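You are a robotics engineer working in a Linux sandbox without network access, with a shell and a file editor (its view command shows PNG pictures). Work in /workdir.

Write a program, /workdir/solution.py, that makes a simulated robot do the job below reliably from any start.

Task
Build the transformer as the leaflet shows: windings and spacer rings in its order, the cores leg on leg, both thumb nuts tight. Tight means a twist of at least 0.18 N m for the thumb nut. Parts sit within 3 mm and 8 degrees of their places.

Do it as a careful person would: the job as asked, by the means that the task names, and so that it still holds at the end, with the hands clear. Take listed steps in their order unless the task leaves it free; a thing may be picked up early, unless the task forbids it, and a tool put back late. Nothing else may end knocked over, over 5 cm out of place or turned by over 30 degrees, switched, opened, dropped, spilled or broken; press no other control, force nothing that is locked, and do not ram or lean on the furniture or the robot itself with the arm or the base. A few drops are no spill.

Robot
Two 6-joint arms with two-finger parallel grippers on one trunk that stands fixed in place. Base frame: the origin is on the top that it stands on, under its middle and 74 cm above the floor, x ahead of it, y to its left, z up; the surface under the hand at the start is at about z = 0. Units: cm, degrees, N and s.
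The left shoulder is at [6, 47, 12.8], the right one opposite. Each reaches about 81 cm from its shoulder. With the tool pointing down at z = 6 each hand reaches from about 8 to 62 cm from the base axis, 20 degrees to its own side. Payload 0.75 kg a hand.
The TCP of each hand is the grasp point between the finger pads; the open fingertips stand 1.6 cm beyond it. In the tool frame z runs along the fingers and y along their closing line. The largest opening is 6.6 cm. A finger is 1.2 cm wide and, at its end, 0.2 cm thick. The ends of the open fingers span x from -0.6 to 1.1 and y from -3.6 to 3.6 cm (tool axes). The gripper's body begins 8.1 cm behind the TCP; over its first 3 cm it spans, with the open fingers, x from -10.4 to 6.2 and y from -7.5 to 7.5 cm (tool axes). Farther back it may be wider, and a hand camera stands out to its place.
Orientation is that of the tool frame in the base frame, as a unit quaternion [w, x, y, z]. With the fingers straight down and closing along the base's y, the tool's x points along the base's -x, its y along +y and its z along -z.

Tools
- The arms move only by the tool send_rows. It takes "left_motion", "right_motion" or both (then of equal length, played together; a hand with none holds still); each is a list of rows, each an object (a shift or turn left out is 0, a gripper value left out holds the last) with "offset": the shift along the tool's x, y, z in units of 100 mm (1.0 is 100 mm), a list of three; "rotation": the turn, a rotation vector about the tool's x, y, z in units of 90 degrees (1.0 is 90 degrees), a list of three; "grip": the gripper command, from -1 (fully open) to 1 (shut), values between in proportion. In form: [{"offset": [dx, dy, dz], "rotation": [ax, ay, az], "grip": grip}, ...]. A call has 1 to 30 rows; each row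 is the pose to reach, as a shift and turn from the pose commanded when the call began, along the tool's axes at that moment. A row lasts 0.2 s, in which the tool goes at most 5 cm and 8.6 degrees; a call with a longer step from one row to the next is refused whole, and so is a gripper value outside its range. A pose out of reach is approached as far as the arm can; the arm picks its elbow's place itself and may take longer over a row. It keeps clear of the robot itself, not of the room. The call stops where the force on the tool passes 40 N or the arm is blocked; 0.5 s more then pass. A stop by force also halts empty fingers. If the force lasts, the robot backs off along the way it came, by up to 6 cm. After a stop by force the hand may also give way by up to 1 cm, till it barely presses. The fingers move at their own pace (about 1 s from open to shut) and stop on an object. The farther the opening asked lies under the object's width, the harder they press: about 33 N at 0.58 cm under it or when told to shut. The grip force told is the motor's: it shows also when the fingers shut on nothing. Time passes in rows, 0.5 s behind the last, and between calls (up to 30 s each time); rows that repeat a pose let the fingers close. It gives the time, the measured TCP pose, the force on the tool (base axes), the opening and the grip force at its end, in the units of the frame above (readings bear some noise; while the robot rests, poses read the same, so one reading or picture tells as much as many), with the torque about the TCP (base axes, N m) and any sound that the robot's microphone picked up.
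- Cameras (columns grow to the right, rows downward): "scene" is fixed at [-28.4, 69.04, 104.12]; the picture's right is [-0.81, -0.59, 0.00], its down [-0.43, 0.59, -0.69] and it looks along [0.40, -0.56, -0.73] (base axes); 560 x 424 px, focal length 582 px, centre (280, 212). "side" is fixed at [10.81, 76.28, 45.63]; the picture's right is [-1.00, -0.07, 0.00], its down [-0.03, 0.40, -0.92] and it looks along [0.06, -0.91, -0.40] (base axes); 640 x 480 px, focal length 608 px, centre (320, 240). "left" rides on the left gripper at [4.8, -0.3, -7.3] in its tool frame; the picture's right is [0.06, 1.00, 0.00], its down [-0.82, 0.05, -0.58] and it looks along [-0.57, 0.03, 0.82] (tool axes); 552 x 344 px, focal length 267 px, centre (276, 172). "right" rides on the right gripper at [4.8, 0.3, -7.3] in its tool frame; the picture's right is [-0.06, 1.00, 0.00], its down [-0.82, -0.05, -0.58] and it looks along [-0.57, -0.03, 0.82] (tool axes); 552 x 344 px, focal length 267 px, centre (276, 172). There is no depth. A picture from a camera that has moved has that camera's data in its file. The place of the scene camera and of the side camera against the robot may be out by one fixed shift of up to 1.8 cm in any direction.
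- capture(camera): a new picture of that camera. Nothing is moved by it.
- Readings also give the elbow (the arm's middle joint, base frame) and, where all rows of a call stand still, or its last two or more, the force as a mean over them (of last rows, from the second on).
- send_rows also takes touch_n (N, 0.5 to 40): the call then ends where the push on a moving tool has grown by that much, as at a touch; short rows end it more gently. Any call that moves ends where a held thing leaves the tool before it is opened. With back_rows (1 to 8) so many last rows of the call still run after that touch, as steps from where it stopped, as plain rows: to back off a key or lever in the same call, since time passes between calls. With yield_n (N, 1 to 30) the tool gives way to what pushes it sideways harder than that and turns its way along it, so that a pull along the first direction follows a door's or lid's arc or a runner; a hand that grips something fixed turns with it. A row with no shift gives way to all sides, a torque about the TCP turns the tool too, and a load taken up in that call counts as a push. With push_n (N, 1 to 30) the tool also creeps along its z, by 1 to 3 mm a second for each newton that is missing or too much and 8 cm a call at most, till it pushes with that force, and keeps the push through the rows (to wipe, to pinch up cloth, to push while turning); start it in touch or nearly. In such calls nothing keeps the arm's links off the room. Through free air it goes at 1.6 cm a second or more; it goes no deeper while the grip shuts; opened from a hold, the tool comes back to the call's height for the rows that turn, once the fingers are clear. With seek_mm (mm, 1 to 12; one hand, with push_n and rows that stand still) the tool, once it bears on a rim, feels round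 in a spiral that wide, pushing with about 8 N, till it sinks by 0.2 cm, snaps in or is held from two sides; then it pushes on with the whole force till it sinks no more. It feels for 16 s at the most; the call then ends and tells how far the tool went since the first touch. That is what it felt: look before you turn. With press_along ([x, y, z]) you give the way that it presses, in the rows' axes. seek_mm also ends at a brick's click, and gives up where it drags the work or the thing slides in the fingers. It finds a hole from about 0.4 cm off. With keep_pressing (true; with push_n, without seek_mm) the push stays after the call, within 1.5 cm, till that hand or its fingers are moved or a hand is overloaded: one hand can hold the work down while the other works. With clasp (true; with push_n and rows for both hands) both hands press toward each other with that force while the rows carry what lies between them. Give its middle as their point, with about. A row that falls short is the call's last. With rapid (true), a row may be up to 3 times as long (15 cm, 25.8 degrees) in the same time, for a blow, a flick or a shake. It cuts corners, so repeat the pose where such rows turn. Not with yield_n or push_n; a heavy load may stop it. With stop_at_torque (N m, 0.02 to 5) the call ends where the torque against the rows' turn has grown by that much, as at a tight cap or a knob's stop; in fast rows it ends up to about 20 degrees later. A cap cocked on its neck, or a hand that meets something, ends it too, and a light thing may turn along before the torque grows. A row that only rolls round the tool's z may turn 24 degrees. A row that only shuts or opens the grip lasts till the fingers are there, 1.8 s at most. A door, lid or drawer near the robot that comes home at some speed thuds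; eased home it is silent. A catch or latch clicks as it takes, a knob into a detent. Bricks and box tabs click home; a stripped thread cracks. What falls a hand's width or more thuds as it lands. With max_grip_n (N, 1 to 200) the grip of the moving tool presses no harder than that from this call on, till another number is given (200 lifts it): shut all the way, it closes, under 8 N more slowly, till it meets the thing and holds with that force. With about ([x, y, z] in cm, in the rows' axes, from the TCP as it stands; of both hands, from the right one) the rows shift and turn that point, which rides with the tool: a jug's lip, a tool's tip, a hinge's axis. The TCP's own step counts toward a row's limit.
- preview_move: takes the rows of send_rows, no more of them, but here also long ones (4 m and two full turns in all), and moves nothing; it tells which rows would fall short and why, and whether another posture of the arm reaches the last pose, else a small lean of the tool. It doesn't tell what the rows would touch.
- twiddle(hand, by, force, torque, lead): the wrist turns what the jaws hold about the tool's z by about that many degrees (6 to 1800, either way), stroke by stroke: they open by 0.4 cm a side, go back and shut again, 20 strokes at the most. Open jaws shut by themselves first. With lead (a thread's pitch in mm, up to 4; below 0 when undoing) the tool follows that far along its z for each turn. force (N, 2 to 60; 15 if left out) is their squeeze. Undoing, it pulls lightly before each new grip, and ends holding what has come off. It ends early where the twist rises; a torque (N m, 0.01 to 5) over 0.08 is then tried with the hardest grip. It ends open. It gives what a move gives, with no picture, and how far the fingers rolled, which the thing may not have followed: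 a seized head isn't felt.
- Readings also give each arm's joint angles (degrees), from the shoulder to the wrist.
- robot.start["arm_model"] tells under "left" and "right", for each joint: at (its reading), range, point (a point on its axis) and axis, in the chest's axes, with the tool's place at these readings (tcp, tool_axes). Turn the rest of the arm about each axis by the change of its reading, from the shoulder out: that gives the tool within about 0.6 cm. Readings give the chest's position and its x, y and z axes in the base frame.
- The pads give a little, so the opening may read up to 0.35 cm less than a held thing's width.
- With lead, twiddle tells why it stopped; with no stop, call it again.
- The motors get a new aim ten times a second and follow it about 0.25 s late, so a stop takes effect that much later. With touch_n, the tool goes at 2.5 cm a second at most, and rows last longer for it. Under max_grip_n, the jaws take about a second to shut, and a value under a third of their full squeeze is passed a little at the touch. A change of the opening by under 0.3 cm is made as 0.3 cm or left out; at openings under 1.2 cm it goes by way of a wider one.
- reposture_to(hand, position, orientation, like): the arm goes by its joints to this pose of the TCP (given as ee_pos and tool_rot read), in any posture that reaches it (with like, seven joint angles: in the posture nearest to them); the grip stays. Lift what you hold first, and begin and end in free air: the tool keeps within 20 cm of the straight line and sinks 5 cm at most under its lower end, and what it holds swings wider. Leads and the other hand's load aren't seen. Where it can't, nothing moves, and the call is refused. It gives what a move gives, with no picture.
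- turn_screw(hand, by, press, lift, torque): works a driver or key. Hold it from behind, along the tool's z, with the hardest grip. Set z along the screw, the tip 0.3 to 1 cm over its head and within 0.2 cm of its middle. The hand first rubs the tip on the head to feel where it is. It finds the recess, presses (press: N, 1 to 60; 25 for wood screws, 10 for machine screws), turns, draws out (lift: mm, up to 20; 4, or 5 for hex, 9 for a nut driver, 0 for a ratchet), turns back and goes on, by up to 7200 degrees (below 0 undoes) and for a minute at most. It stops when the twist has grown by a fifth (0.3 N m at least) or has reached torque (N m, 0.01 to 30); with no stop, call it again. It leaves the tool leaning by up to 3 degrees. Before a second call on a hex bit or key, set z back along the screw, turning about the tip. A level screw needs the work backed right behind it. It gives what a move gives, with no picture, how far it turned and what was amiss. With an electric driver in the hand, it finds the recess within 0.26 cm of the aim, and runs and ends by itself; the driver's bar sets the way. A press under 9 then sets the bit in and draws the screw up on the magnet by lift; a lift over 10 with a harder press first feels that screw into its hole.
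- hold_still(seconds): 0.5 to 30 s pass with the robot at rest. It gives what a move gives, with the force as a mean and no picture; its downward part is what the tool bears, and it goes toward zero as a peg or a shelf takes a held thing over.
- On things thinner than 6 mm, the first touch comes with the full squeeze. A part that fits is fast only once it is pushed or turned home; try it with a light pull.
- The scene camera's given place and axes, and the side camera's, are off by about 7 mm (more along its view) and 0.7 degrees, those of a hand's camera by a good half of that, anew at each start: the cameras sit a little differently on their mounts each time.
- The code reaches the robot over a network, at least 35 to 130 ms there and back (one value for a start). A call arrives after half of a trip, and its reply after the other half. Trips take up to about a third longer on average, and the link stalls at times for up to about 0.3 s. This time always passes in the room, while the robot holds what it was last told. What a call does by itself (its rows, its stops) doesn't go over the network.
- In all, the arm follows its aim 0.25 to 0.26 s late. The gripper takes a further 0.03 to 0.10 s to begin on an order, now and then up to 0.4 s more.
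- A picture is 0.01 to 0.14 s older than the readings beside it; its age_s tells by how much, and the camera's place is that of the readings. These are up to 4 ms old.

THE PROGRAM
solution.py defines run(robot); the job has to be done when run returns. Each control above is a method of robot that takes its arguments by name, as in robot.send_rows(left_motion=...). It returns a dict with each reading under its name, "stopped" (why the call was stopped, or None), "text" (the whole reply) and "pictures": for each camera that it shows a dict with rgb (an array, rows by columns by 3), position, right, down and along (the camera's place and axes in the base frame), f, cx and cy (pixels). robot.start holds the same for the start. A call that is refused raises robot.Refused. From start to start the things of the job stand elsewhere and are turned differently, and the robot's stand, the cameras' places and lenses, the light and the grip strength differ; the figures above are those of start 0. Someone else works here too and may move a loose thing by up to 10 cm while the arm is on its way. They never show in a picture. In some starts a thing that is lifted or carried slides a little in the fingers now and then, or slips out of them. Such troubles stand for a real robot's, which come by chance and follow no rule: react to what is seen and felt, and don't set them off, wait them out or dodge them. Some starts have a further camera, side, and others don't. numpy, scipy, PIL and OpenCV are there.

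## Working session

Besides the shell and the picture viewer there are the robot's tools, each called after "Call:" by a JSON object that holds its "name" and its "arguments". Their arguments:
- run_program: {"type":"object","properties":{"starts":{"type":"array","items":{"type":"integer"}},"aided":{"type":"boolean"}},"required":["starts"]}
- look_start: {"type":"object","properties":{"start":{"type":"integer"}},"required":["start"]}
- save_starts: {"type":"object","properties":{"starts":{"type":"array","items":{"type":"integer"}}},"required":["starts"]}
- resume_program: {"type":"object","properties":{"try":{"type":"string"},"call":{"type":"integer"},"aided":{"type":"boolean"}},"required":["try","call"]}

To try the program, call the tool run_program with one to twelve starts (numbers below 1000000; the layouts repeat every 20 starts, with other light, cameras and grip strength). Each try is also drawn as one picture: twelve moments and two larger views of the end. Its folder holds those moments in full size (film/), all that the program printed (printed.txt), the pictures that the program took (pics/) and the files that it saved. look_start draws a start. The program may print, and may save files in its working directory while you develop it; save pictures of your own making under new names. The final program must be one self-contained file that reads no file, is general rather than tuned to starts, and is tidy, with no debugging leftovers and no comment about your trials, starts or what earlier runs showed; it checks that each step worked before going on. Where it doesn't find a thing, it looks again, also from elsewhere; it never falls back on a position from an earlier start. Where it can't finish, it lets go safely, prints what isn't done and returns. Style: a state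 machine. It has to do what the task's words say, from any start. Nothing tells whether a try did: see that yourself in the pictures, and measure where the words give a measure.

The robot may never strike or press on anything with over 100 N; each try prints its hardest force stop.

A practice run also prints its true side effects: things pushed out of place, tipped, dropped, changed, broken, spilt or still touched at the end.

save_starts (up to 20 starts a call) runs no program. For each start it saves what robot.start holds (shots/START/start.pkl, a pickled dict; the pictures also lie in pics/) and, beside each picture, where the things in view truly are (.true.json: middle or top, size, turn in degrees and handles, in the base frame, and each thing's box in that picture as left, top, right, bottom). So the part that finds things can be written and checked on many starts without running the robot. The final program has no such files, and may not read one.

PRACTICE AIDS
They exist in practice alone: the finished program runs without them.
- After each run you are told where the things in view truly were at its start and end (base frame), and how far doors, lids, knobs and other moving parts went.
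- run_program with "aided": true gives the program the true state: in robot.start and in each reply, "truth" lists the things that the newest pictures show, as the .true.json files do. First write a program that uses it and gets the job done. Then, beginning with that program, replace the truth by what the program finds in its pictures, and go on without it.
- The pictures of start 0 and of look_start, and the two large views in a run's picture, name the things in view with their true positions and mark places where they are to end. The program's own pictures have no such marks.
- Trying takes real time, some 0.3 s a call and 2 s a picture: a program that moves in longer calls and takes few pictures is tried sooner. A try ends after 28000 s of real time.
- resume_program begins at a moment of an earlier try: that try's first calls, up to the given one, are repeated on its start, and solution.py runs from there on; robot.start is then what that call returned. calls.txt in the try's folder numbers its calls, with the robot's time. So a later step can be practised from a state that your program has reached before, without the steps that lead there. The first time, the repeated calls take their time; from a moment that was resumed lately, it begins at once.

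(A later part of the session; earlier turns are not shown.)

```bash
cd /workdir; wc -l src/*.py; cat build.py; cat src/a_geom.py src/b_arm.py
```

```text
  106 src/a_geom.py
  241 src/b_arm.py
  186 src/c_shapes.py
  228 src/d_eye.py
   58 src/e_calib.py
  132 src/f_find.py
  133 src/g_bench.py
  191 src/h_plan.py
  346 src/i_job.py
   68 src/z_dev.py
 1689 total
import sys,glob,re,os
# usage: build.py [final] [extra file]
final='final' in sys.argv
out=''
for f in sorted(glob.glob('src/*.py')):
    if final and 'z_dev' in f: continue
    out+=open(f).read()
for f in sys.argv[1:]:
    if f.endswith('.pkl'): out+='\nRESUME=%r\n'%os.path.abspath(f)
    if f.endswith('.py'): out+='\n\n'+open(f).read()
if final: out=''.join(l for l in out.splitlines(True) if '#DEV' not in l)
out=out.replace('  #FINAL','') if final else ''.join(l for l in out.splitlines(True) if '#FINAL' not in l)
open('solution.py','w').write(out.rstrip()+'\n')
compile(out,'solution.py','exec');print(len(out.splitlines()),'lines')
import collections
import copy
import functools
import itertools
import math

import cv2
import numpy as np
from scipy.spatial.transform import Rotation

DEG = math.pi / 180
DOWN = np.diag([-1.0, 1.0, -1.0])
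UP = np.array([0.0, 0.0, 1.0])


# ---------------------------------------------------------------- rigid motions

def rot(v):
    angle = math.sqrt(v[0] ** 2 + v[1] ** 2 + v[2] ** 2)
    if angle < 1e-12:
        return np.eye(3)
    k = np.array([[0, -v[2], v[1]], [v[2], 0, -v[0]], [-v[1], v[0], 0]]) / angle
    return np.eye(3) + math.sin(angle) * k + (1 - math.cos(angle)) * k @ k


def rot_x(a):
    return rot([a, 0, 0])


def rot_y(a):
    return rot([0, a, 0])


def rot_z(a):
    return rot([0, 0, a])


def rotvec(R):
    return Rotation.from_matrix(R).as_rotvec()


def pose(R=None, p=(0, 0, 0)):
    T = np.eye(4)
    if R is not None:
        T[:3, :3] = R
    T[:3, 3] = p
    return T


def inv(T):
    return pose(T[:3, :3].T, -T[:3, :3].T @ T[:3, 3])


def apply(T, points):
    return np.asarray(points) @ T[:3, :3].T + T[:3, 3]


def twist(x):
    return pose(rot(x[3:6]), x[:3])


def untwist(T):
    return np.r_[T[:3, 3], rotvec(T[:3, :3])]


def shifted(T, by):
    return pose(T[:3, :3], T[:3, 3] + by)


def at_height(T, z):
    return pose(T[:3, :3], (T[0, 3], T[1, 3], z))


def yaw_of(T):
    return math.atan2(-T[0, 1], T[1, 1])


def wrap(angle, period=2 * math.pi):
    return (angle + period / 2) % period - period / 2


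def lean(T):
    return math.acos(min(1.0, abs(T[2, 2])))


def flat(v):
    return math.hypot(v[0], v[1])


def apart(A, B):
    return flat(A[:3, 3] - B[:3, 3])


def info(*sigmas):
    """Information matrix of a pose from three spreads in cm and three in degrees."""
    return np.diag((np.array(sigmas, float) * [1, 1, 1, DEG, DEG, DEG]) ** -2)


def hand_pose(p, yaw=0.0, pitch=0.0):
    return pose(rot_z(yaw) @ DOWN @ rot_y(pitch), p)


class Trouble(Exception):
    """A step did not work out; the state machine decides what to do about it."""


# ---------------------------------------------------------------- the arms

JOINTS = [0, 1, 3, 4, 5, 6]
UPPER, OFFSET, FORE, HAND = 30.0, 5.955, 30.0, 19.98
TIP_X, TIP_Z = 0.35, 1.65
TIPS = np.array([TIP_X, 0, TIP_Z])
SUBSETS = [np.array(s) for s in itertools.product((False, True), repeat=6)][1:]


class Chain:
    """Nominal kinematics of one arm."""

    def __init__(self, model, chest):
        self.sign = -np.sign(model['axis'][0][2])
        self.shoulder = np.array(model['point'][1]) + np.round(chest, 1)
        limits = np.array(model['range'])[JOINTS] * DEG
        self.low, self.high = limits[:, 0], limits[:, 1]
        wrist = [OFFSET, 0, UPPER + FORE]
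        self.points = self.shoulder + np.array(
            [[0, 0, 0], [0, 0, 0], [OFFSET, 0, UPPER], wrist, wrist, wrist])
        self.axes = np.array([[0, 0, -self.sign], [0, 1, 0], [0, 1, 0],
                              [0, 0, -self.sign], [0, 1, 0], [0, 0, -self.sign]], float)

    def links(self, q):
        R, t, points, axes = np.eye(3), np.zeros(3), [], []
        for point, axis, angle in zip(self.points, self.axes, q):
            points.append(R @ point + t)
            axes.append(R @ axis)
            turn = rot(axis * angle)
            t = t + R @ (point - turn @ point)
            R = R @ turn
        return pose(R, points[5] + HAND * R[:, 2]), np.array(points), np.array(axes)

    def forward(self, q):
        return self.links(q)[0]

    def jacobian(self, q, point):
        _, points, axes = self.links(q)
        return np.vstack([np.cross(axes, point - points).T, axes.T])

    def weights(self, q):
        """Rough gravity torque on each joint, N m."""
        T, points, axes = self.links(q)
        masses = [(points[1] + points[2]) / 2, (points[2] + points[4]) / 2, points[4] + 9 * T[:3, 2]]
        torque = np.zeros(6)
        for joint, first in ((1, 0), (2, 1), (3, 2), (4, 2)):
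            arm = sum(m - points[joint] for m in masses[first:])
            torque[joint] = 0.09 * (arm[0] * axes[joint, 1] - arm[1] * axes[joint, 0])
        return torque

    def inverse(self, T):
        wrist = T[:3, 3] - HAND * T[:3, 2] - self.shoulder
        azimuth, radius = math.atan2(wrist[1], wrist[0]), flat(wrist)
        upper, bend = math.hypot(OFFSET, UPPER), math.atan2(OFFSET, UPPER)
        cosine = (wrist @ wrist - upper ** 2 - FORE ** 2) / (2 * upper * FORE)
        elbow = math.acos(max(-1.0, min(1.0, cosine)))
        lift = (math.atan2(radius, wrist[2]) - bend
                - math.atan2(FORE * math.sin(elbow), upper + FORE * math.cos(elbow)))
        M = (rot_z(azimuth) @ rot_y(lift + elbow + bend)).T @ T[:3, :3]
        return np.array([-self.sign * azimuth, lift, elbow + bend,
                         -self.sign * math.atan2(M[1, 2], M[0, 2]),
                         math.acos(max(-1.0, min(1.0, M[2, 2]))),
                         -self.sign * math.atan2(M[2, 1], -M[2, 0])])

    def allows(self, q, elbow=30 * DEG, margin=8 * DEG):
        swung_out = (UPPER * math.sin(q[1]) + OFFSET * math.cos(q[1])) * -math.sin(q[0])
        return bool((q > self.low + margin).all() and (q < self.high - margin).all() and swung_out < 2
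                    and elbow < q[2] < 160 * DEG and q[4] > 15 * DEG and abs(q[3]) < 80 * DEG)


def grip_for(opening):
    return float(np.clip(1 - opening / 3.3, -1, 1))


class Arm:
    """One arm. Poses are true tool poses: the readings corrected by the calibration.

    A joint only follows once its command leads it by enough to beat its friction.
    That lead is learnt for each joint and direction and added to every command.
    """

    SCATTER = np.array([0.06, 0.15, 0.15, 0.1, 0.15, 0.12]) * DEG
    WIGGLE = np.array([0, 0, 0, 0, 0, 2]) * DEG
    DRIFT = np.array([[3, 1], [20, 10], [15, 5], [8, 1], [8, 1], [4, 1]]) / 1000

    def __init__(self, robot, side):
        self.robot, self.side = robot, side
        self.chain = Chain(robot.start['arm_model'][side], robot.start['chest position'])
        self.errors = np.zeros(13)
        self.band = np.array([[0, 0.19], [-0.5, 1.1], [0, 0.4], [0, 0.17], [0, 0.2], [0, 0.17]]) * DEG
        self.doubt = (self.DRIFT * 30 * DEG)[:, :, None] ** 2 * np.eye(2)
        self.read(robot.start)
        self.command = self.reading.copy()
        self.finger_mount = self.bench_colour = None

    def read(self, reply):
        w, x, y, z = reply[self.side + '_tool_rot']
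        self.reply = reply
        self.width = reply[self.side + '_width']
        self.note(pose(Rotation.from_quat([x, y, z, w]).as_matrix(), reply[self.side + '_ee_pos']))

    def note(self, reading):
        self.reading, self.q = reading, self.chain.inverse(reading)

    def correction(self, q):
        return self.errors[:6] + np.r_[0, self.errors[6:10], 0] * self.chain.weights(q)

    def true_pose(self, q):
        return self.chain.forward(q + self.correction(q))

    @property
    def tool(self):
        return self.true_pose(self.q)

    @property
    def mount(self):
        """The camera in the tool's frame."""
        return pose(p=TIPS) @ twist(np.r_[0, 0, self.errors[10:], 0]) @ pose(p=-TIPS) @ self.finger_mount

    def joints_for(self, T):
        q = self.chain.inverse(T)
        return q - self.correction(q)

    def reaches(self, T, **limits):
        return (self.chain.allows(self.chain.inverse(T), **{**limits, 'margin': 0})
                and self.chain.allows(self.joints_for(T), **limits))

    def rows_to(self, targets):
        rows = []
        for T in targets:
            step = untwist(inv(self.command) @ T)
            rows.append({'offset': (step[:3] / 10).tolist(), 'rotation': (step[3:] / (90 * DEG)).tolist()})
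        return rows

    def take(self, reply, command):
        """Books a reply; tells whether the move ran to its end."""
        self.read(reply)
        lost = untwist(inv(command) @ self.reading)
        cut = bool(reply['stopped']) or 'out of reach' in reply['text']
        astray = np.linalg.norm(lost[:3]) > 5 or np.linalg.norm(lost[3:]) > 10 * DEG
        self.command = self.reading.copy() if cut or astray else command
        log_move(self, reply, cut, astray)  #DEV
        return not cut

    def send(self, commands, grip=None, **options):
        """Plays joint commands as rows, split where a step would be too long."""
        targets, last = [], self.command
        for q in commands:
            T = self.chain.forward(q)
            step = untwist(inv(last) @ T)
            parts = max(1, math.ceil(np.linalg.norm(step[:3]) / 4.8), math.ceil(np.linalg.norm(step[3:]) / (8.3 * DEG)))
            targets += [last @ twist(step * k / parts) for k in range(1, parts + 1)]
            last = T
        for first in range(0, len(targets), 30):
            chunk = targets[first:first + 30]
            rows = self.rows_to(chunk)
            if grip is not None:
                rows[0]['grip'] = grip
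            if not self.take(self.robot.send_rows(**{self.side + '_motion': rows}, **options), chunk[-1]):
                return False
        return True

    def play(self, path, learn=True, rest=1, **options):
        """Follows a path of joint angles, each joint with the lead of its direction."""
        start, commands, heading = self.q, [], np.zeros(6)
        for before, q in zip([start] + path, path):
            heading = np.where(np.abs(q - before) > 1e-5, np.sign(q - before), heading)
            commands.append(q + self.band[:, 0] + heading * self.band[:, 1])
        self.doubt += (self.DRIFT * np.abs(path[-1] - start).max())[:, :, None] ** 2 * np.eye(2)
        if not self.send(commands + commands[-1:] * rest, **options):
            return False
        for j in np.flatnonzero(heading) if learn else ():
            H = np.array([1, heading[j]])
            gain = self.doubt[j] @ H / (H @ self.doubt[j] @ H + self.SCATTER[j] ** 2)
            self.band[j] += gain * (commands[-1][j] - self.q[j] - H @ self.band[j])
            self.doubt[j] += (0.1 * self.SCATTER[j]) ** 2 * np.eye(2) - np.outer(gain, H @ self.doubt[j])
        self.band[:, 1] = np.clip(self.band[:, 1], 0.05 * DEG, 2.5 * DEG)
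        return True

    def line(self, start, goal, step):
        """Joint path along a straight line; the wrist rolls the way that its range allows."""
        first, last = self.joints_for(start), self.joints_for(goal)
        turn = yaw_of(goal) - yaw_of(start)
        rolled = self.chain.sign * ((last[5] - first[5]) - (last[0] - first[0]))
        turn = rolled + wrap(turn - rolled)
        tilt = rotvec((rot_z(turn) @ start[:3, :3]).T @ goal[:3, :3])
        way = goal[:3, 3] - start[:3, 3]
        count = max(1, math.ceil(np.linalg.norm(way) / step),
                    math.ceil((abs(turn) + np.linalg.norm(tilt)) / (7.5 * DEG)))
        return [self.joints_for(pose(rot_z(turn * s) @ start[:3, :3] @ rot(tilt * s), start[:3, 3] + way * s))
                for s in np.arange(1, count + 1) / count]

    def move(self, *goals, step=3.0, **options):
        path = []
        for start, goal in zip((self.tool,) + goals, goals):
            path += self.line(start, goal, step)
        if not self.play(path, **options):
            raise Trouble('the %s arm was stopped on its way' % self.side)

    def miss(self, goal, point):
        tool = self.tool
        return np.r_[apply(goal, point) - apply(tool, point), rotvec(goal[:3, :3] @ tool[:3, :3].T)]

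    def settle(self, goal, point=(0, 0, 1.5), side=0.04, height=0.12, tilt=1.0, yaw=0.6, tries=8):
        """Brings a point of the tool onto its goal, each time with the joints that do it best.

        The wrist wiggles as well, since the motors ignore an aim that has hardly changed.
        """
        scale = 1 / np.array([side, side, height, tilt * DEG, tilt * DEG, yaw * DEG])
        for attempt in range(tries + 1):
            error = self.miss(goal, point) * scale
            if max(flat(error), abs(error[2]), flat(error[3:]), abs(error[5])) < 1:
                return True
            if attempt == tries:
                return False
            J = self.chain.jacobian(self.q + self.correction(self.q), apply(self.tool, point)) * scale[:, None]
            best, change = np.inf, np.zeros(6)
            for used in SUBSETS:
                A = J[:, used]
                dq = np.linalg.solve(A.T @ A + 1e-3 * np.eye(used.sum()), A.T @ error)
                cost = np.sum((error - A @ dq) ** 2) + np.sum((A * self.SCATTER[used]) ** 2)
                if cost < best:
                    best, change = cost, np.zeros(6)
                    change[used] = dq
            say('   s', error / scale / [1, 1, 1, DEG, DEG, DEG], change / DEG)  #DEV
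            if not self.play([self.q + change + self.WIGGLE, self.q + change]):
                raise Trouble('the %s arm was stopped while settling' % self.side)

    def grip(self, opening, force=None):
        """Sets the fingers to an opening in cm; the arm holds still."""
        row = {'grip': grip_for(opening)}
        options = {'max_grip_n': force} if force else {}
        self.take(self.robot.send_rows(**{self.side + '_motion': [row] * 3}, **options), self.command)



    def look(self):
        picture = self.robot.capture(camera=self.side)['pictures'][self.side]
        if self.finger_mount is None:
            self.finger_mount = inv(self.reading) @ camera_pose(picture)
        return View(picture, self)
```

```bash
cd /workdir; cat src/c_shapes.py src/d_eye.py
```

```text
# ---------------------------------------------------------------- shapes of the things (cm)

class Shape:
    """A body of prisms and tubes, with sample points on its edges. Its origin is at its foot."""

    def __init__(self, name, size, colour=None, bore=None, step=0.22):
        self.name, self.colour, self.bore, self.step = name, colour, bore, step
        self.length, self.width, self.height = size[0] / 2, size[1] / 2, size[2]
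        self.is_round = bore is not None
        self.prisms, self.tubes = [], []
        self.points, self.tangents = np.zeros((0, 3)), np.zeros((0, 3))

    def outside(self, x, y):
        """How far points lie outside the footprint."""
        if self.is_round:
            return np.hypot(x, y) - self.width
        return np.maximum(np.abs(x) - self.length, np.abs(y) - self.width)

    def add_edge(self, points, tangents):
        self.points = np.vstack([self.points, points])
        self.tangents = np.vstack([self.tangents, tangents])

    def line(self, a, b):
        a, b = np.array(a, float), np.array(b, float)
        length = np.linalg.norm(b - a)
        n = max(2, round(length / self.step))
        self.add_edge(a + np.outer((np.arange(n) + 0.5) / n, b - a), np.tile((b - a) / length, (n, 1)))

    def outline(self, corners):
        for k, corner in enumerate(corners):
            self.line(corners[k - 1], corner)

    def cage(self, first, second):
        self.outline(first)
        self.outline(second)
        for a, b in zip(first, second):
            self.line(a, b)

    def prism(self, corners, z0, z1, material=1, edges=True):
        corners = np.array(corners, float)
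        sides = np.roll(corners, -1, 0) - corners
        normals = np.c_[sides[:, 1], -sides[:, 0]] / np.linalg.norm(sides, axis=1)[:, None]
        walls = np.c_[normals, np.zeros(len(normals)), (normals * corners).sum(1)]
        self.prisms.append((np.r_[walls, [[0, 0, 1, z1], [0, 0, -1, -z0]]], material))
        if edges:
            self.cage([(*c, z0) for c in corners], [(*c, z1) for c in corners])

    def box(self, xs, ys, zs, material=1, edges=False):
        (x0, x1), (y0, y1) = sorted(xs), sorted(ys)
        self.prism([(x0, y0), (x1, y0), (x1, y1), (x0, y1)], *sorted(zs), material, edges)

    def tube(self, x, inner, outer, z0, z1, material=1, rims=(0, 1)):
        self.tubes.append((x, inner, outer, z0, z1, material))
        for z, r in itertools.product([(z0, z1)[k] for k in rims], (inner, outer)):
            if r:
                a = np.linspace(0, 2 * math.pi, max(16, round(2 * math.pi * r / self.step)), endpoint=False)
                self.add_edge(np.c_[x + r * np.cos(a), r * np.sin(a), np.full(len(a), z)],
                              np.c_[-np.sin(a), np.cos(a), 0 * a])

    def edges(self, eye):
        """Edge points and their tangents, with the flanks of the tubes as seen from eye."""
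        points, tangents = [self.points], [self.tangents]
        for x, _, r, z0, z1, _ in self.tubes:
            n, to_eye = max(1, round((z1 - z0) / self.step)), eye[:2] - (x, 0)
            for side in (-1, 1):
                a = math.atan2(to_eye[1], to_eye[0]) + side * math.acos(min(1.0, r / (flat(to_eye) + 1e-9)))
                heights = z0 + (np.arange(n) + 0.5) / n * (z1 - z0)
                points.append(np.c_[np.full(n, x + r * math.cos(a)), np.full(n, r * math.sin(a)), heights])
                tangents.append(np.tile(UP, (n, 1)))
        return np.vstack(points), np.vstack(tangents)

    def cast(self, T, rays):
        """Depth and material that camera rays meet, the shape standing at T in the camera's frame."""
        eye, rays = inv(T)[:3, 3], rays @ T[:3, :3]
        depth, met = np.full(len(rays), np.inf), np.zeros(len(rays), int)

        def note(enter, leave, material):
            nearer = (enter < leave) & (enter < depth)
            depth[nearer], met[nearer] = enter[nearer], material

        with np.errstate(divide='ignore', invalid='ignore'):
            for planes, material in self.prisms:
                slope = planes[:, :3] @ rays.T + 1e-12
                t = (planes[:, 3] - planes[:, :3] @ eye)[:, None] / slope
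                note(np.where(slope < 0, t, 0).max(0), np.where(slope > 0, t, np.inf).min(0), material)
            for x, inner, outer, z0, z1, material in self.tubes:
                origin, level = eye[:2] - (x, 0), rays[:, 0] ** 2 + rays[:, 1] ** 2 + 1e-12
                middle = -(rays[:, :2] @ origin) / level
                square = middle ** 2 - origin @ origin / level
                ends = (np.array([[z0], [z1]]) - eye[2]) / rays[:, 2]
                half, bore = np.sqrt(square + outer ** 2 / level), np.sqrt(square + inner ** 2 / level)
                enter = np.maximum(np.maximum(ends.min(0), middle - half), 0)
                enter = np.where(np.abs(enter - middle) < bore, middle + bore, enter)
                note(enter, np.minimum(ends.max(0), middle + half), material)
        return depth, met


class Assembly:
    """Shapes that stand together, fitted to a picture as one body."""

    step = 0.25

    def __init__(self, members):
        self.members = members

    def edges(self, eye):
        found = [(at, *shape.edges(apply(inv(at), eye))) for shape, at in self.members]
        return (np.vstack([apply(at, points) for at, points, _ in found]),
                np.vstack([tangents @ at[:3, :3].T for at, _, tangents in found]))

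    def cast(self, T, rays):
        depth, met = np.full(len(rays), np.inf), np.zeros(len(rays), int)
        for k, (shape, at) in enumerate(self.members):
            reach, material = shape.cast(T @ at, rays)
            nearer = reach < depth
            depth[nearer], met[nearer] = reach[nearer], material[nearer] + 4 * k
        return depth, met


PLATE_TOP, POCKET_TOP, STUD_X, PILLAR_TOP, STUD_TOP, REST_TOP = 0.8, 1.3, 5.0, 7.08, 8.78, 1.4
YOKE, FLANGE = 0.8, 0.17


def rectangle(x, y, z):
    return [(-x, -y, z), (x, -y, z), (x, y, z), (-x, y, z)]


def base_shape():
    shape = Shape('base', (14.34, 8.33, STUD_TOP), step=0.3)
    shape.box((-7.17, 7.17), (-4.165, 4.165), (PLATE_TOP - 0.01, PLATE_TOP))
    shape.outline(rectangle(7.17, 4.165, PLATE_TOP))
    for x, y in ((3.075, 1.18), (3.425, 1.52)):
        shape.cage(rectangle(x, y, PLATE_TOP), rectangle(x, y, POCKET_TOP))
    for s in (-1, 1):
        shape.box((s * 3.075, s * 3.425), (-1.52, 1.52), (PLATE_TOP, POCKET_TOP), 2)
        shape.box((-3.425, 3.425), (s * 1.18, s * 1.52), (PLATE_TOP, POCKET_TOP), 2)
        hexagon = [(s * STUD_X + 0.577 * math.cos(k * 60 * DEG), 0.577 * math.sin(k * 60 * DEG)) for k in range(6)]
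        shape.prism(hexagon, PLATE_TOP, PILLAR_TOP, 3)
        shape.tube(s * STUD_X, 0, 0.29, PILLAR_TOP, STUD_TOP - 0.1, 3, ())
        shape.tube(s * STUD_X, 0, 0.2, STUD_TOP - 0.1, STUD_TOP, 3, (1,))
    return shape


def core_shape(name, legs_up):
    shape = Shape(name, (6, 2.194, 3.08), 'dark')
    foot, yoke, leg, top = [z if legs_up else 3.08 - z for z in (0, YOKE, 2.96, 3.08)]
    shape.box((-3, 3), (-1.097, 1.097), (foot, yoke))
    for s in (-1, 1):
        shape.box((s * 2.275, s * 3), (-1.097, 1.097), (yoke, top))
    shape.tube(0, 0, 1.078, *sorted((yoke, leg)))
    side = [(-3, foot), (3, foot), (3, top), (2.275, top), (2.275, yoke), (-2.275, yoke), (-2.275, top), (-3, top)]
    shape.cage([(x, -1.097, z) for x, z in side], [(x, 1.097, z) for x, z in side])
    return shape


def former_shape():
    shape = Shape('coil former', (4.2, 4.2, 4.4), 'brown', 0)
    shape.tube(0, 1.125, 1.36, FLANGE, 4.4)
    shape.tube(0, 1.125, 2.1, 0, FLANGE)
    return shape


def ring_shape(name, colour, height, inner=1.41, outer=2.1):
    shape = Shape(name, (2 * outer, 2 * outer, height), colour, inner)
    shape.tube(0, inner, outer, 0.02, height - min(0.08, 0.1 * height))
    return shape


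def bar_shape():
    shape = Shape('clamp bar', (11.5, 1.96, 0.9), 'steel')
    shape.box((-4.27, 4.27), (-0.98, 0.98), (0, 0.9), edges=True)
    for s in (-1, 1):
        shape.tube(s * STUD_X, 0.4, 0.76, 0, 0.9)
    return shape


BASE, FORMER, BAR = base_shape(), former_shape(), bar_shape()
LOWER_CORE, UPPER_CORE = core_shape('lower core', True), core_shape('upper core', False)
COPPER = ring_shape('copper winding', 'copper', 1.4)
TAPED = ring_shape('taped winding', 'yellow', 1.1)
RED = ring_shape('red winding', 'red', 0.8)
SPACER = ring_shape('spacer ring', 'white', 0.4)
NUT = ring_shape('thumb nut', 'brass', 1.3, 0.33, 1.25)
LEAFLET_ORDER = (LOWER_CORE, FORMER, COPPER, SPACER, TAPED, SPACER, RED, UPPER_CORE, BAR, NUT, NUT)


# ---------------------------------------------------------------- seeing with a hand camera

FINGER = np.array([[1.576, 1.781, -2.0], [0.847, 0.183, TIP_Z], [0.847, -0.015, TIP_Z],
                   [-0.134, -0.015, TIP_Z], [-1.459, 0.356, -2.0]])
Edges = collections.namedtuple('Edges', 'points pixels normals weights')
Fit = collections.namedtuple('Fit', 'pose information support amount')


def camera_pose(picture):
    u, _, vt = np.linalg.svd(np.c_[picture['right'], picture['down'], picture['along']])
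    return pose(u @ vt, picture['position'])


def finger_outline(side, width):
    return (FINGER + [0, width / 2, 0]) * [1, side, 1]


class View:
    """A picture from a hand camera, with the state of its arm."""

    def __init__(self, picture, arm):
        self.arm, self.q, self.width = arm, arm.q, arm.width
        self.rgb, self.f = picture['rgb'], picture['f']
        self.centre = np.array([picture['cx'], picture['cy']]) - 0.5
        self.image = cv2.GaussianBlur(self.rgb.astype(np.float32), (0, 0), 0.6)
        self.hidden = np.zeros(self.rgb.shape[:2], np.uint8)

    @property
    def camera(self):
        return self.arm.true_pose(self.q) @ self.arm.mount

    def hide_fingers(self):
        drop = 60 if self.width > 6.2 else 30
        for side in (-1, 1):
            outer, *tip, inner = self.project(apply(inv(self.arm.finger_mount), finger_outline(side, self.width)))
            outer = tip[0] + (outer - tip[0]) * drop / (outer[1] - tip[0][1])
            inner = tip[2] + (inner - tip[2]) * 300 / (inner[1] - tip[2][1])
            corners = [outer, *tip, inner, inner + (side * 900, 0), outer + (side * 900, 0)]
            cv2.fillPoly(self.hidden, [np.rint(corners).astype(np.int32)], 1)
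        self.hidden = cv2.dilate(self.hidden, np.ones((3, 3), np.uint8))
        return self

    def project(self, points):
        return points[..., :2] / np.maximum(points[..., 2:], 0.1) * self.f + self.centre

    def rays(self, pixels):
        return np.c_[(pixels - self.centre) / self.f, np.ones(len(pixels))]

    def on_level(self, pixels, z):
        camera = self.camera
        rays = self.rays(np.atleast_2d(pixels)) @ camera[:3, :3].T
        return camera[:3, 3] + rays * ((z - camera[2, 3]) / np.minimum(rays[:, 2:], -0.05))

    def shows(self, pixels):
        rows, columns = self.hidden.shape
        u, v = np.rint(pixels[..., 0]).astype(int), np.rint(pixels[..., 1]).astype(int)
        inside = (u >= 1) & (u < columns - 1) & (v >= 1) & (v < rows - 1)
        return inside & (self.hidden[v * inside, u * inside] == 0)

    def normals(self, T, points, tangents):
        """Pixels of edge points, the edges' normals there and their foreshortening."""
        seen = apply(T, points)
        pixels = self.project(seen)
        along = self.project(seen + 0.01 * tangents @ T[:3, :3].T) - pixels
        length = np.linalg.norm(along, axis=1) + 1e-9
        return pixels, np.c_[along[:, 1], -along[:, 0]] / length[:, None], length * seen[:, 2] / self.f * 100

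    def edges(self, shape, T, others=(), gap=2.5):
        """The edge points of a shape at T (camera frame) that nothing hides, and how much each counts."""
        points, tangents = shape.edges(inv(T)[:3, 3])
        pixels, normals, length = self.normals(T, points, tangents)
        depth = apply(T, points)[:, 2]
        keep = (depth > 1) & (length > 0.25) & self.shows(pixels + gap * normals) & self.shows(pixels - gap * normals)
        points, pixels, normals, length, depth = [a[keep] for a in (points, pixels, normals, length, depth)]
        across = np.array([-gap, -0.15, 0, 0.15, gap])
        rays = self.rays((pixels + across[:, None, None] * normals).reshape(-1, 2))
        reach, met = [a.reshape(5, -1) for a in shape.cast(T, rays)]
        keep = (reach[2] > depth - 0.03) & (met[0] == met[1]) & (met[3] == met[4]) & (met[1] + met[3] > 0)
        for other, at in others:
            keep &= (other.cast(at, rays)[0].reshape(5, -1)[::2] > depth - 0.25).all(0)
        outline = (met[1] != met[3])[keep]
        points, pixels, normals, length, depth = [a[keep] for a in (points, pixels, normals, length, depth)]
        between = pixels[None] - pixels[:, None]
        along = np.abs(between[..., 0] * normals[:, None, 1] - between[..., 1] * normals[:, None, 0])
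        beside = np.abs((between * normals[:, None]).sum(2))
        crowded = ((along < 0.6 * shape.step * self.f / depth) & (beside > 0.7) & (beside < 3)
                   & (np.abs(normals @ normals.T) > 0.8)).any(1)
        weights = np.where(outline, np.where(crowded, 0.7, 1.0), np.where(crowded, 0.05, 0.4)) * length
        return Edges(points, pixels, normals, weights)

    def steps(self, pixels, normals, reach):
        """Where the colour steps along each normal, and how strongly."""
        s = np.arange(-reach - 1, reach + 1.01, 0.5)
        aside = np.array([-1.2, 0, 1.2])[None, :, None, None] * np.c_[-normals[:, 1], normals[:, 0]][:, None, None]
        grid = pixels[:, None, None] + s[None, None, :, None] * normals[:, None, None] + aside
        profile = sample(self.image, grid.reshape(-1, len(s), 2)).reshape(len(pixels), 3, len(s), 3).mean(1)
        slope = np.linalg.norm(profile[:, 2:] - profile[:, :-2], axis=2)
        a, b, c = slope[:, :-2], slope[:, 1:-1], slope[:, 2:]
        peak = (b >= a) & (b > c)
        place = s[2:-2] + np.where(peak, 0.25 * (a - c) / np.minimum(a - 2 * b + c, -1e-6), 0)
        return place, np.where(peak, b / np.sqrt(profile[:, 2:-2].mean(2) + 20), 0)

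    def pull(self, T, start, spread, edges, reach):
        """Moves T so that the edge points lie on colour steps, held back towards start by spread."""
        points, pixels, normals, weights = edges
        place, strength = self.steps(pixels, normals, reach)
        merit = strength ** 2 / (strength ** 2 + 0.25) * (strength > 0.2)
        merit *= np.sqrt(strength / (strength.max(1, keepdims=True) + 1e-9))
        each = np.arange(len(points))
        for softness in reach * np.array([0.6, 0.4, 0.3, 0.25]):
            seen = apply(T, points)
            gaps = place - ((self.project(seen) - pixels) * normals).sum(1)[:, None]
            scores = merit / (1 + (gaps / softness) ** 2) ** 2
            best = scores.argmax(1)
            gap, weight = gaps[each, best], 4 * scores[each, best] * weights
            slope = np.c_[normals, -(normals * seen[:, :2]).sum(1) / seen[:, 2]] * (self.f / seen[:, 2:]) @ T[:3, :3]
            J = np.c_[slope, np.cross(points, slope)]
            information = J.T @ (J * weight[:, None])
            T = T @ twist(np.linalg.solve(information + spread, J.T @ (weight * gap) + spread @ untwist(inv(T) @ start)))
        found = (np.abs(gap) < 1) & (weight > 0)
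        return Fit(T, information, weights[found].sum() / weights.sum(), weights.sum())

    def fit(self, shape, T, spread, others=(), reaches=(6, 3.5, 2.5, 2)):
        """Fits a shape's edges to the picture, beginning at T (camera frame)."""
        fit = Fit(T, np.zeros((6, 6)), 0.0, 0.0)
        for reach in reaches:
            edges = self.edges(shape, fit.pose, others)
            if len(edges.points) < 8:
                return fit._replace(support=0.0, amount=0.0)
            fit = self.pull(fit.pose, T, spread, edges, reach)
        return fit

    def colours(self):
        """How much each pixel looks like each material, judged against the bench's own colour."""
        r, g, b = np.log(self.image / self.arm.bench_colour + 0.03).transpose(2, 0, 1)
        light, warm = np.maximum(r, np.maximum(g, b)), r - b
        hue, vivid = (r - g) / np.maximum(warm, 0.2), ramp(warm, 0.33, 0.58)
        tint = cv2.blur(warm, (3, 3))
        bench = ramp(np.abs(tint), 0.08, 0.045) * ramp(light, -0.75, -0.6) * ramp(light, 0.55, 0.4)
        return {
            'yellow': vivid * ramp(hue, 0.34, 0.26),
            'brass': vivid * ramp(hue, 0.41, 0.35),
            'copper': vivid * ramp(hue, 0.33, 0.39) * ramp(hue, 0.72, 0.62),
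            'red': vivid * ramp(hue, 0.65, 0.78) * ramp(light, -0.45, -0.2),
            'brown': ramp(r - g, 0.12, 0.24) * ramp(light, 0.1, -0.1) * ramp(hue, 0.4, 0.55),
            'dark': ramp(2.5 * np.clip(tint, 0, 0.1) - light, 0.25, 0.55) * ramp(r - g, 0.24, 0.14),
            'white': ramp(np.minimum(r, b), -0.1, 0.7) * (1 - vivid),
            'steel': ramp(light, -0.25, 0.1) * (1 - bench) * (1 - vivid),
            'bench': bench}

    def covered(self, shape, T, others=()):
        """A mask of the pixels in which a shape at T would show."""
        mask = np.zeros_like(self.hidden)
        outline = self.project(apply(T, shape.points))
        low = np.maximum(outline.min(0) - 2, 0).astype(int)
        high = np.clip(outline.max(0) + 3, low, mask.shape[::-1]).astype(int)
        pixels = np.mgrid[low[0]:high[0], low[1]:high[1]].reshape(2, -1).T
        depths = [body.cast(at, self.rays(pixels))[0] for body, at in [(shape, T), *others]]
        mask[pixels[:, 1], pixels[:, 0]] = (depths[0] < np.inf) & (depths[0] == np.min(depths, axis=0))
        return mask

    def mean(self, colour, mask):
        chosen = (mask > 0) & (self.hidden == 0)
        return float(self.colours[colour][chosen].sum() / (chosen.sum() + 3))

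    def grain(self):
        """Direction of the colour steps at each pixel, as a doubled angle."""
        image = cv2.GaussianBlur(self.image, (0, 0), 1.1)
        dx, dy = cv2.Sobel(image, cv2.CV_32F, 1, 0) / 8, cv2.Sobel(image, cv2.CV_32F, 0, 1) / 8
        xx, xy, yy = (dx * dx).sum(2), (dx * dy).sum(2), (dy * dy).sum(2)
        return np.dstack([xx - yy, 2 * xy]) * ((1 - self.hidden) / (xx + yy + 0.3 * (image.mean(2) + 20)))[..., None]

    def slide(self, shape, starts, reach, others=()):
        """Slides a shape across the picture from each start to where its edges match; best matches first."""
        field, size, found = np.pad(self.grain, ((reach, reach), (reach, reach), (0, 0))), 2 * reach + 1, []
        for T in starts:
            edges, score = self.edges(shape, T, others), np.zeros((size, size))
            for (u, v), (a, b), weight in zip(np.rint(edges.pixels).astype(int), edges.normals, edges.weights):
                score += field[v:v + size, u:u + size] @ (weight * np.array([a * a - b * b, 2 * a * b], np.float32))
            if len(edges.points) >= 10:
                v, u = np.unravel_index(score.argmax(), score.shape)
                by = np.array([u - reach, v - reach, 0]) * apply(T, edges.points)[:, 2].mean() / self.f
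                found.append((score.max() / (edges.weights.sum() + 10), shifted(T, by)))
        return [T for _, T in sorted(found, key=lambda item: -item[0])] or list(starts)


def sample(image, pixels):
    return cv2.remap(image, pixels.astype(np.float32), None, cv2.INTER_LINEAR, borderMode=cv2.BORDER_REPLICATE)


def ramp(values, zero, one):
    return np.clip((values - zero) / (one - zero), 0, 1)


def grown(mask, by):
    disc = cv2.getStructuringElement(cv2.MORPH_ELLIPSE, (2 * abs(by) + 1,) * 2)
    return (cv2.dilate if by > 0 else cv2.erode)(mask.astype(np.uint8), disc)


def find_mount(views):
    """Finds where the camera really sits on the hand, from the outline of the open fingers."""
    view = copy.copy(views[0])
    view.image = np.median([v.image for v in views], axis=0)
    points, tangents = [], []
    for side in (-1, 1):
        corners = finger_outline(side, view.width)
        for a, b, shares in ((0, 1, np.linspace(0, 0.94, 20)), (2, 3, np.linspace(0.2, 0.8, 8)),
                             (3, 4, np.linspace(0.06, 1, 20))):
            points.append(corners[a] + np.outer(shares, corners[b] - corners[a]))
            tangents.append(np.tile((corners[a] - corners[b]) * side, (len(shares), 1)))
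    points, tangents, T = np.vstack(points), np.vstack(tangents), inv(view.arm.finger_mount)
    normals = view.normals(T, points, tangents)[1]
    shifts = np.array(list(itertools.product(*[np.arange(-r, r + 0.01, 0.1) for r in (1, 1, 2)])))
    pixels = view.project(apply(T, points)[None] + shifts[:, None])
    light = np.log(cv2.GaussianBlur(view.image.mean(2), (0, 0), 1.5) + 10)
    contrast = np.clip(sample(light, pixels + 2.5 * normals) - sample(light, pixels - 2.5 * normals), -0.6, 0.6)
    fit = start = Fit(shifted(T, shifts[contrast.mean(1).argmax()]), None, 0, 0)
    for reach in (5, 3, 2, 2):
        pixels, normals, _ = view.normals(fit.pose, points, tangents)
        edges = Edges(points, pixels, normals, view.shows(pixels + (0, 4)) * 1.0)
        fit = view.pull(fit.pose, start.pose, info(0.3, 0.3, 0.3, 0.25, 0.25, 0.25), edges, reach)
    if fit.support < 0.7:
        raise Trouble('the %s camera does not see its own fingers' % view.arm.side)
    return inv(fit.pose)
```

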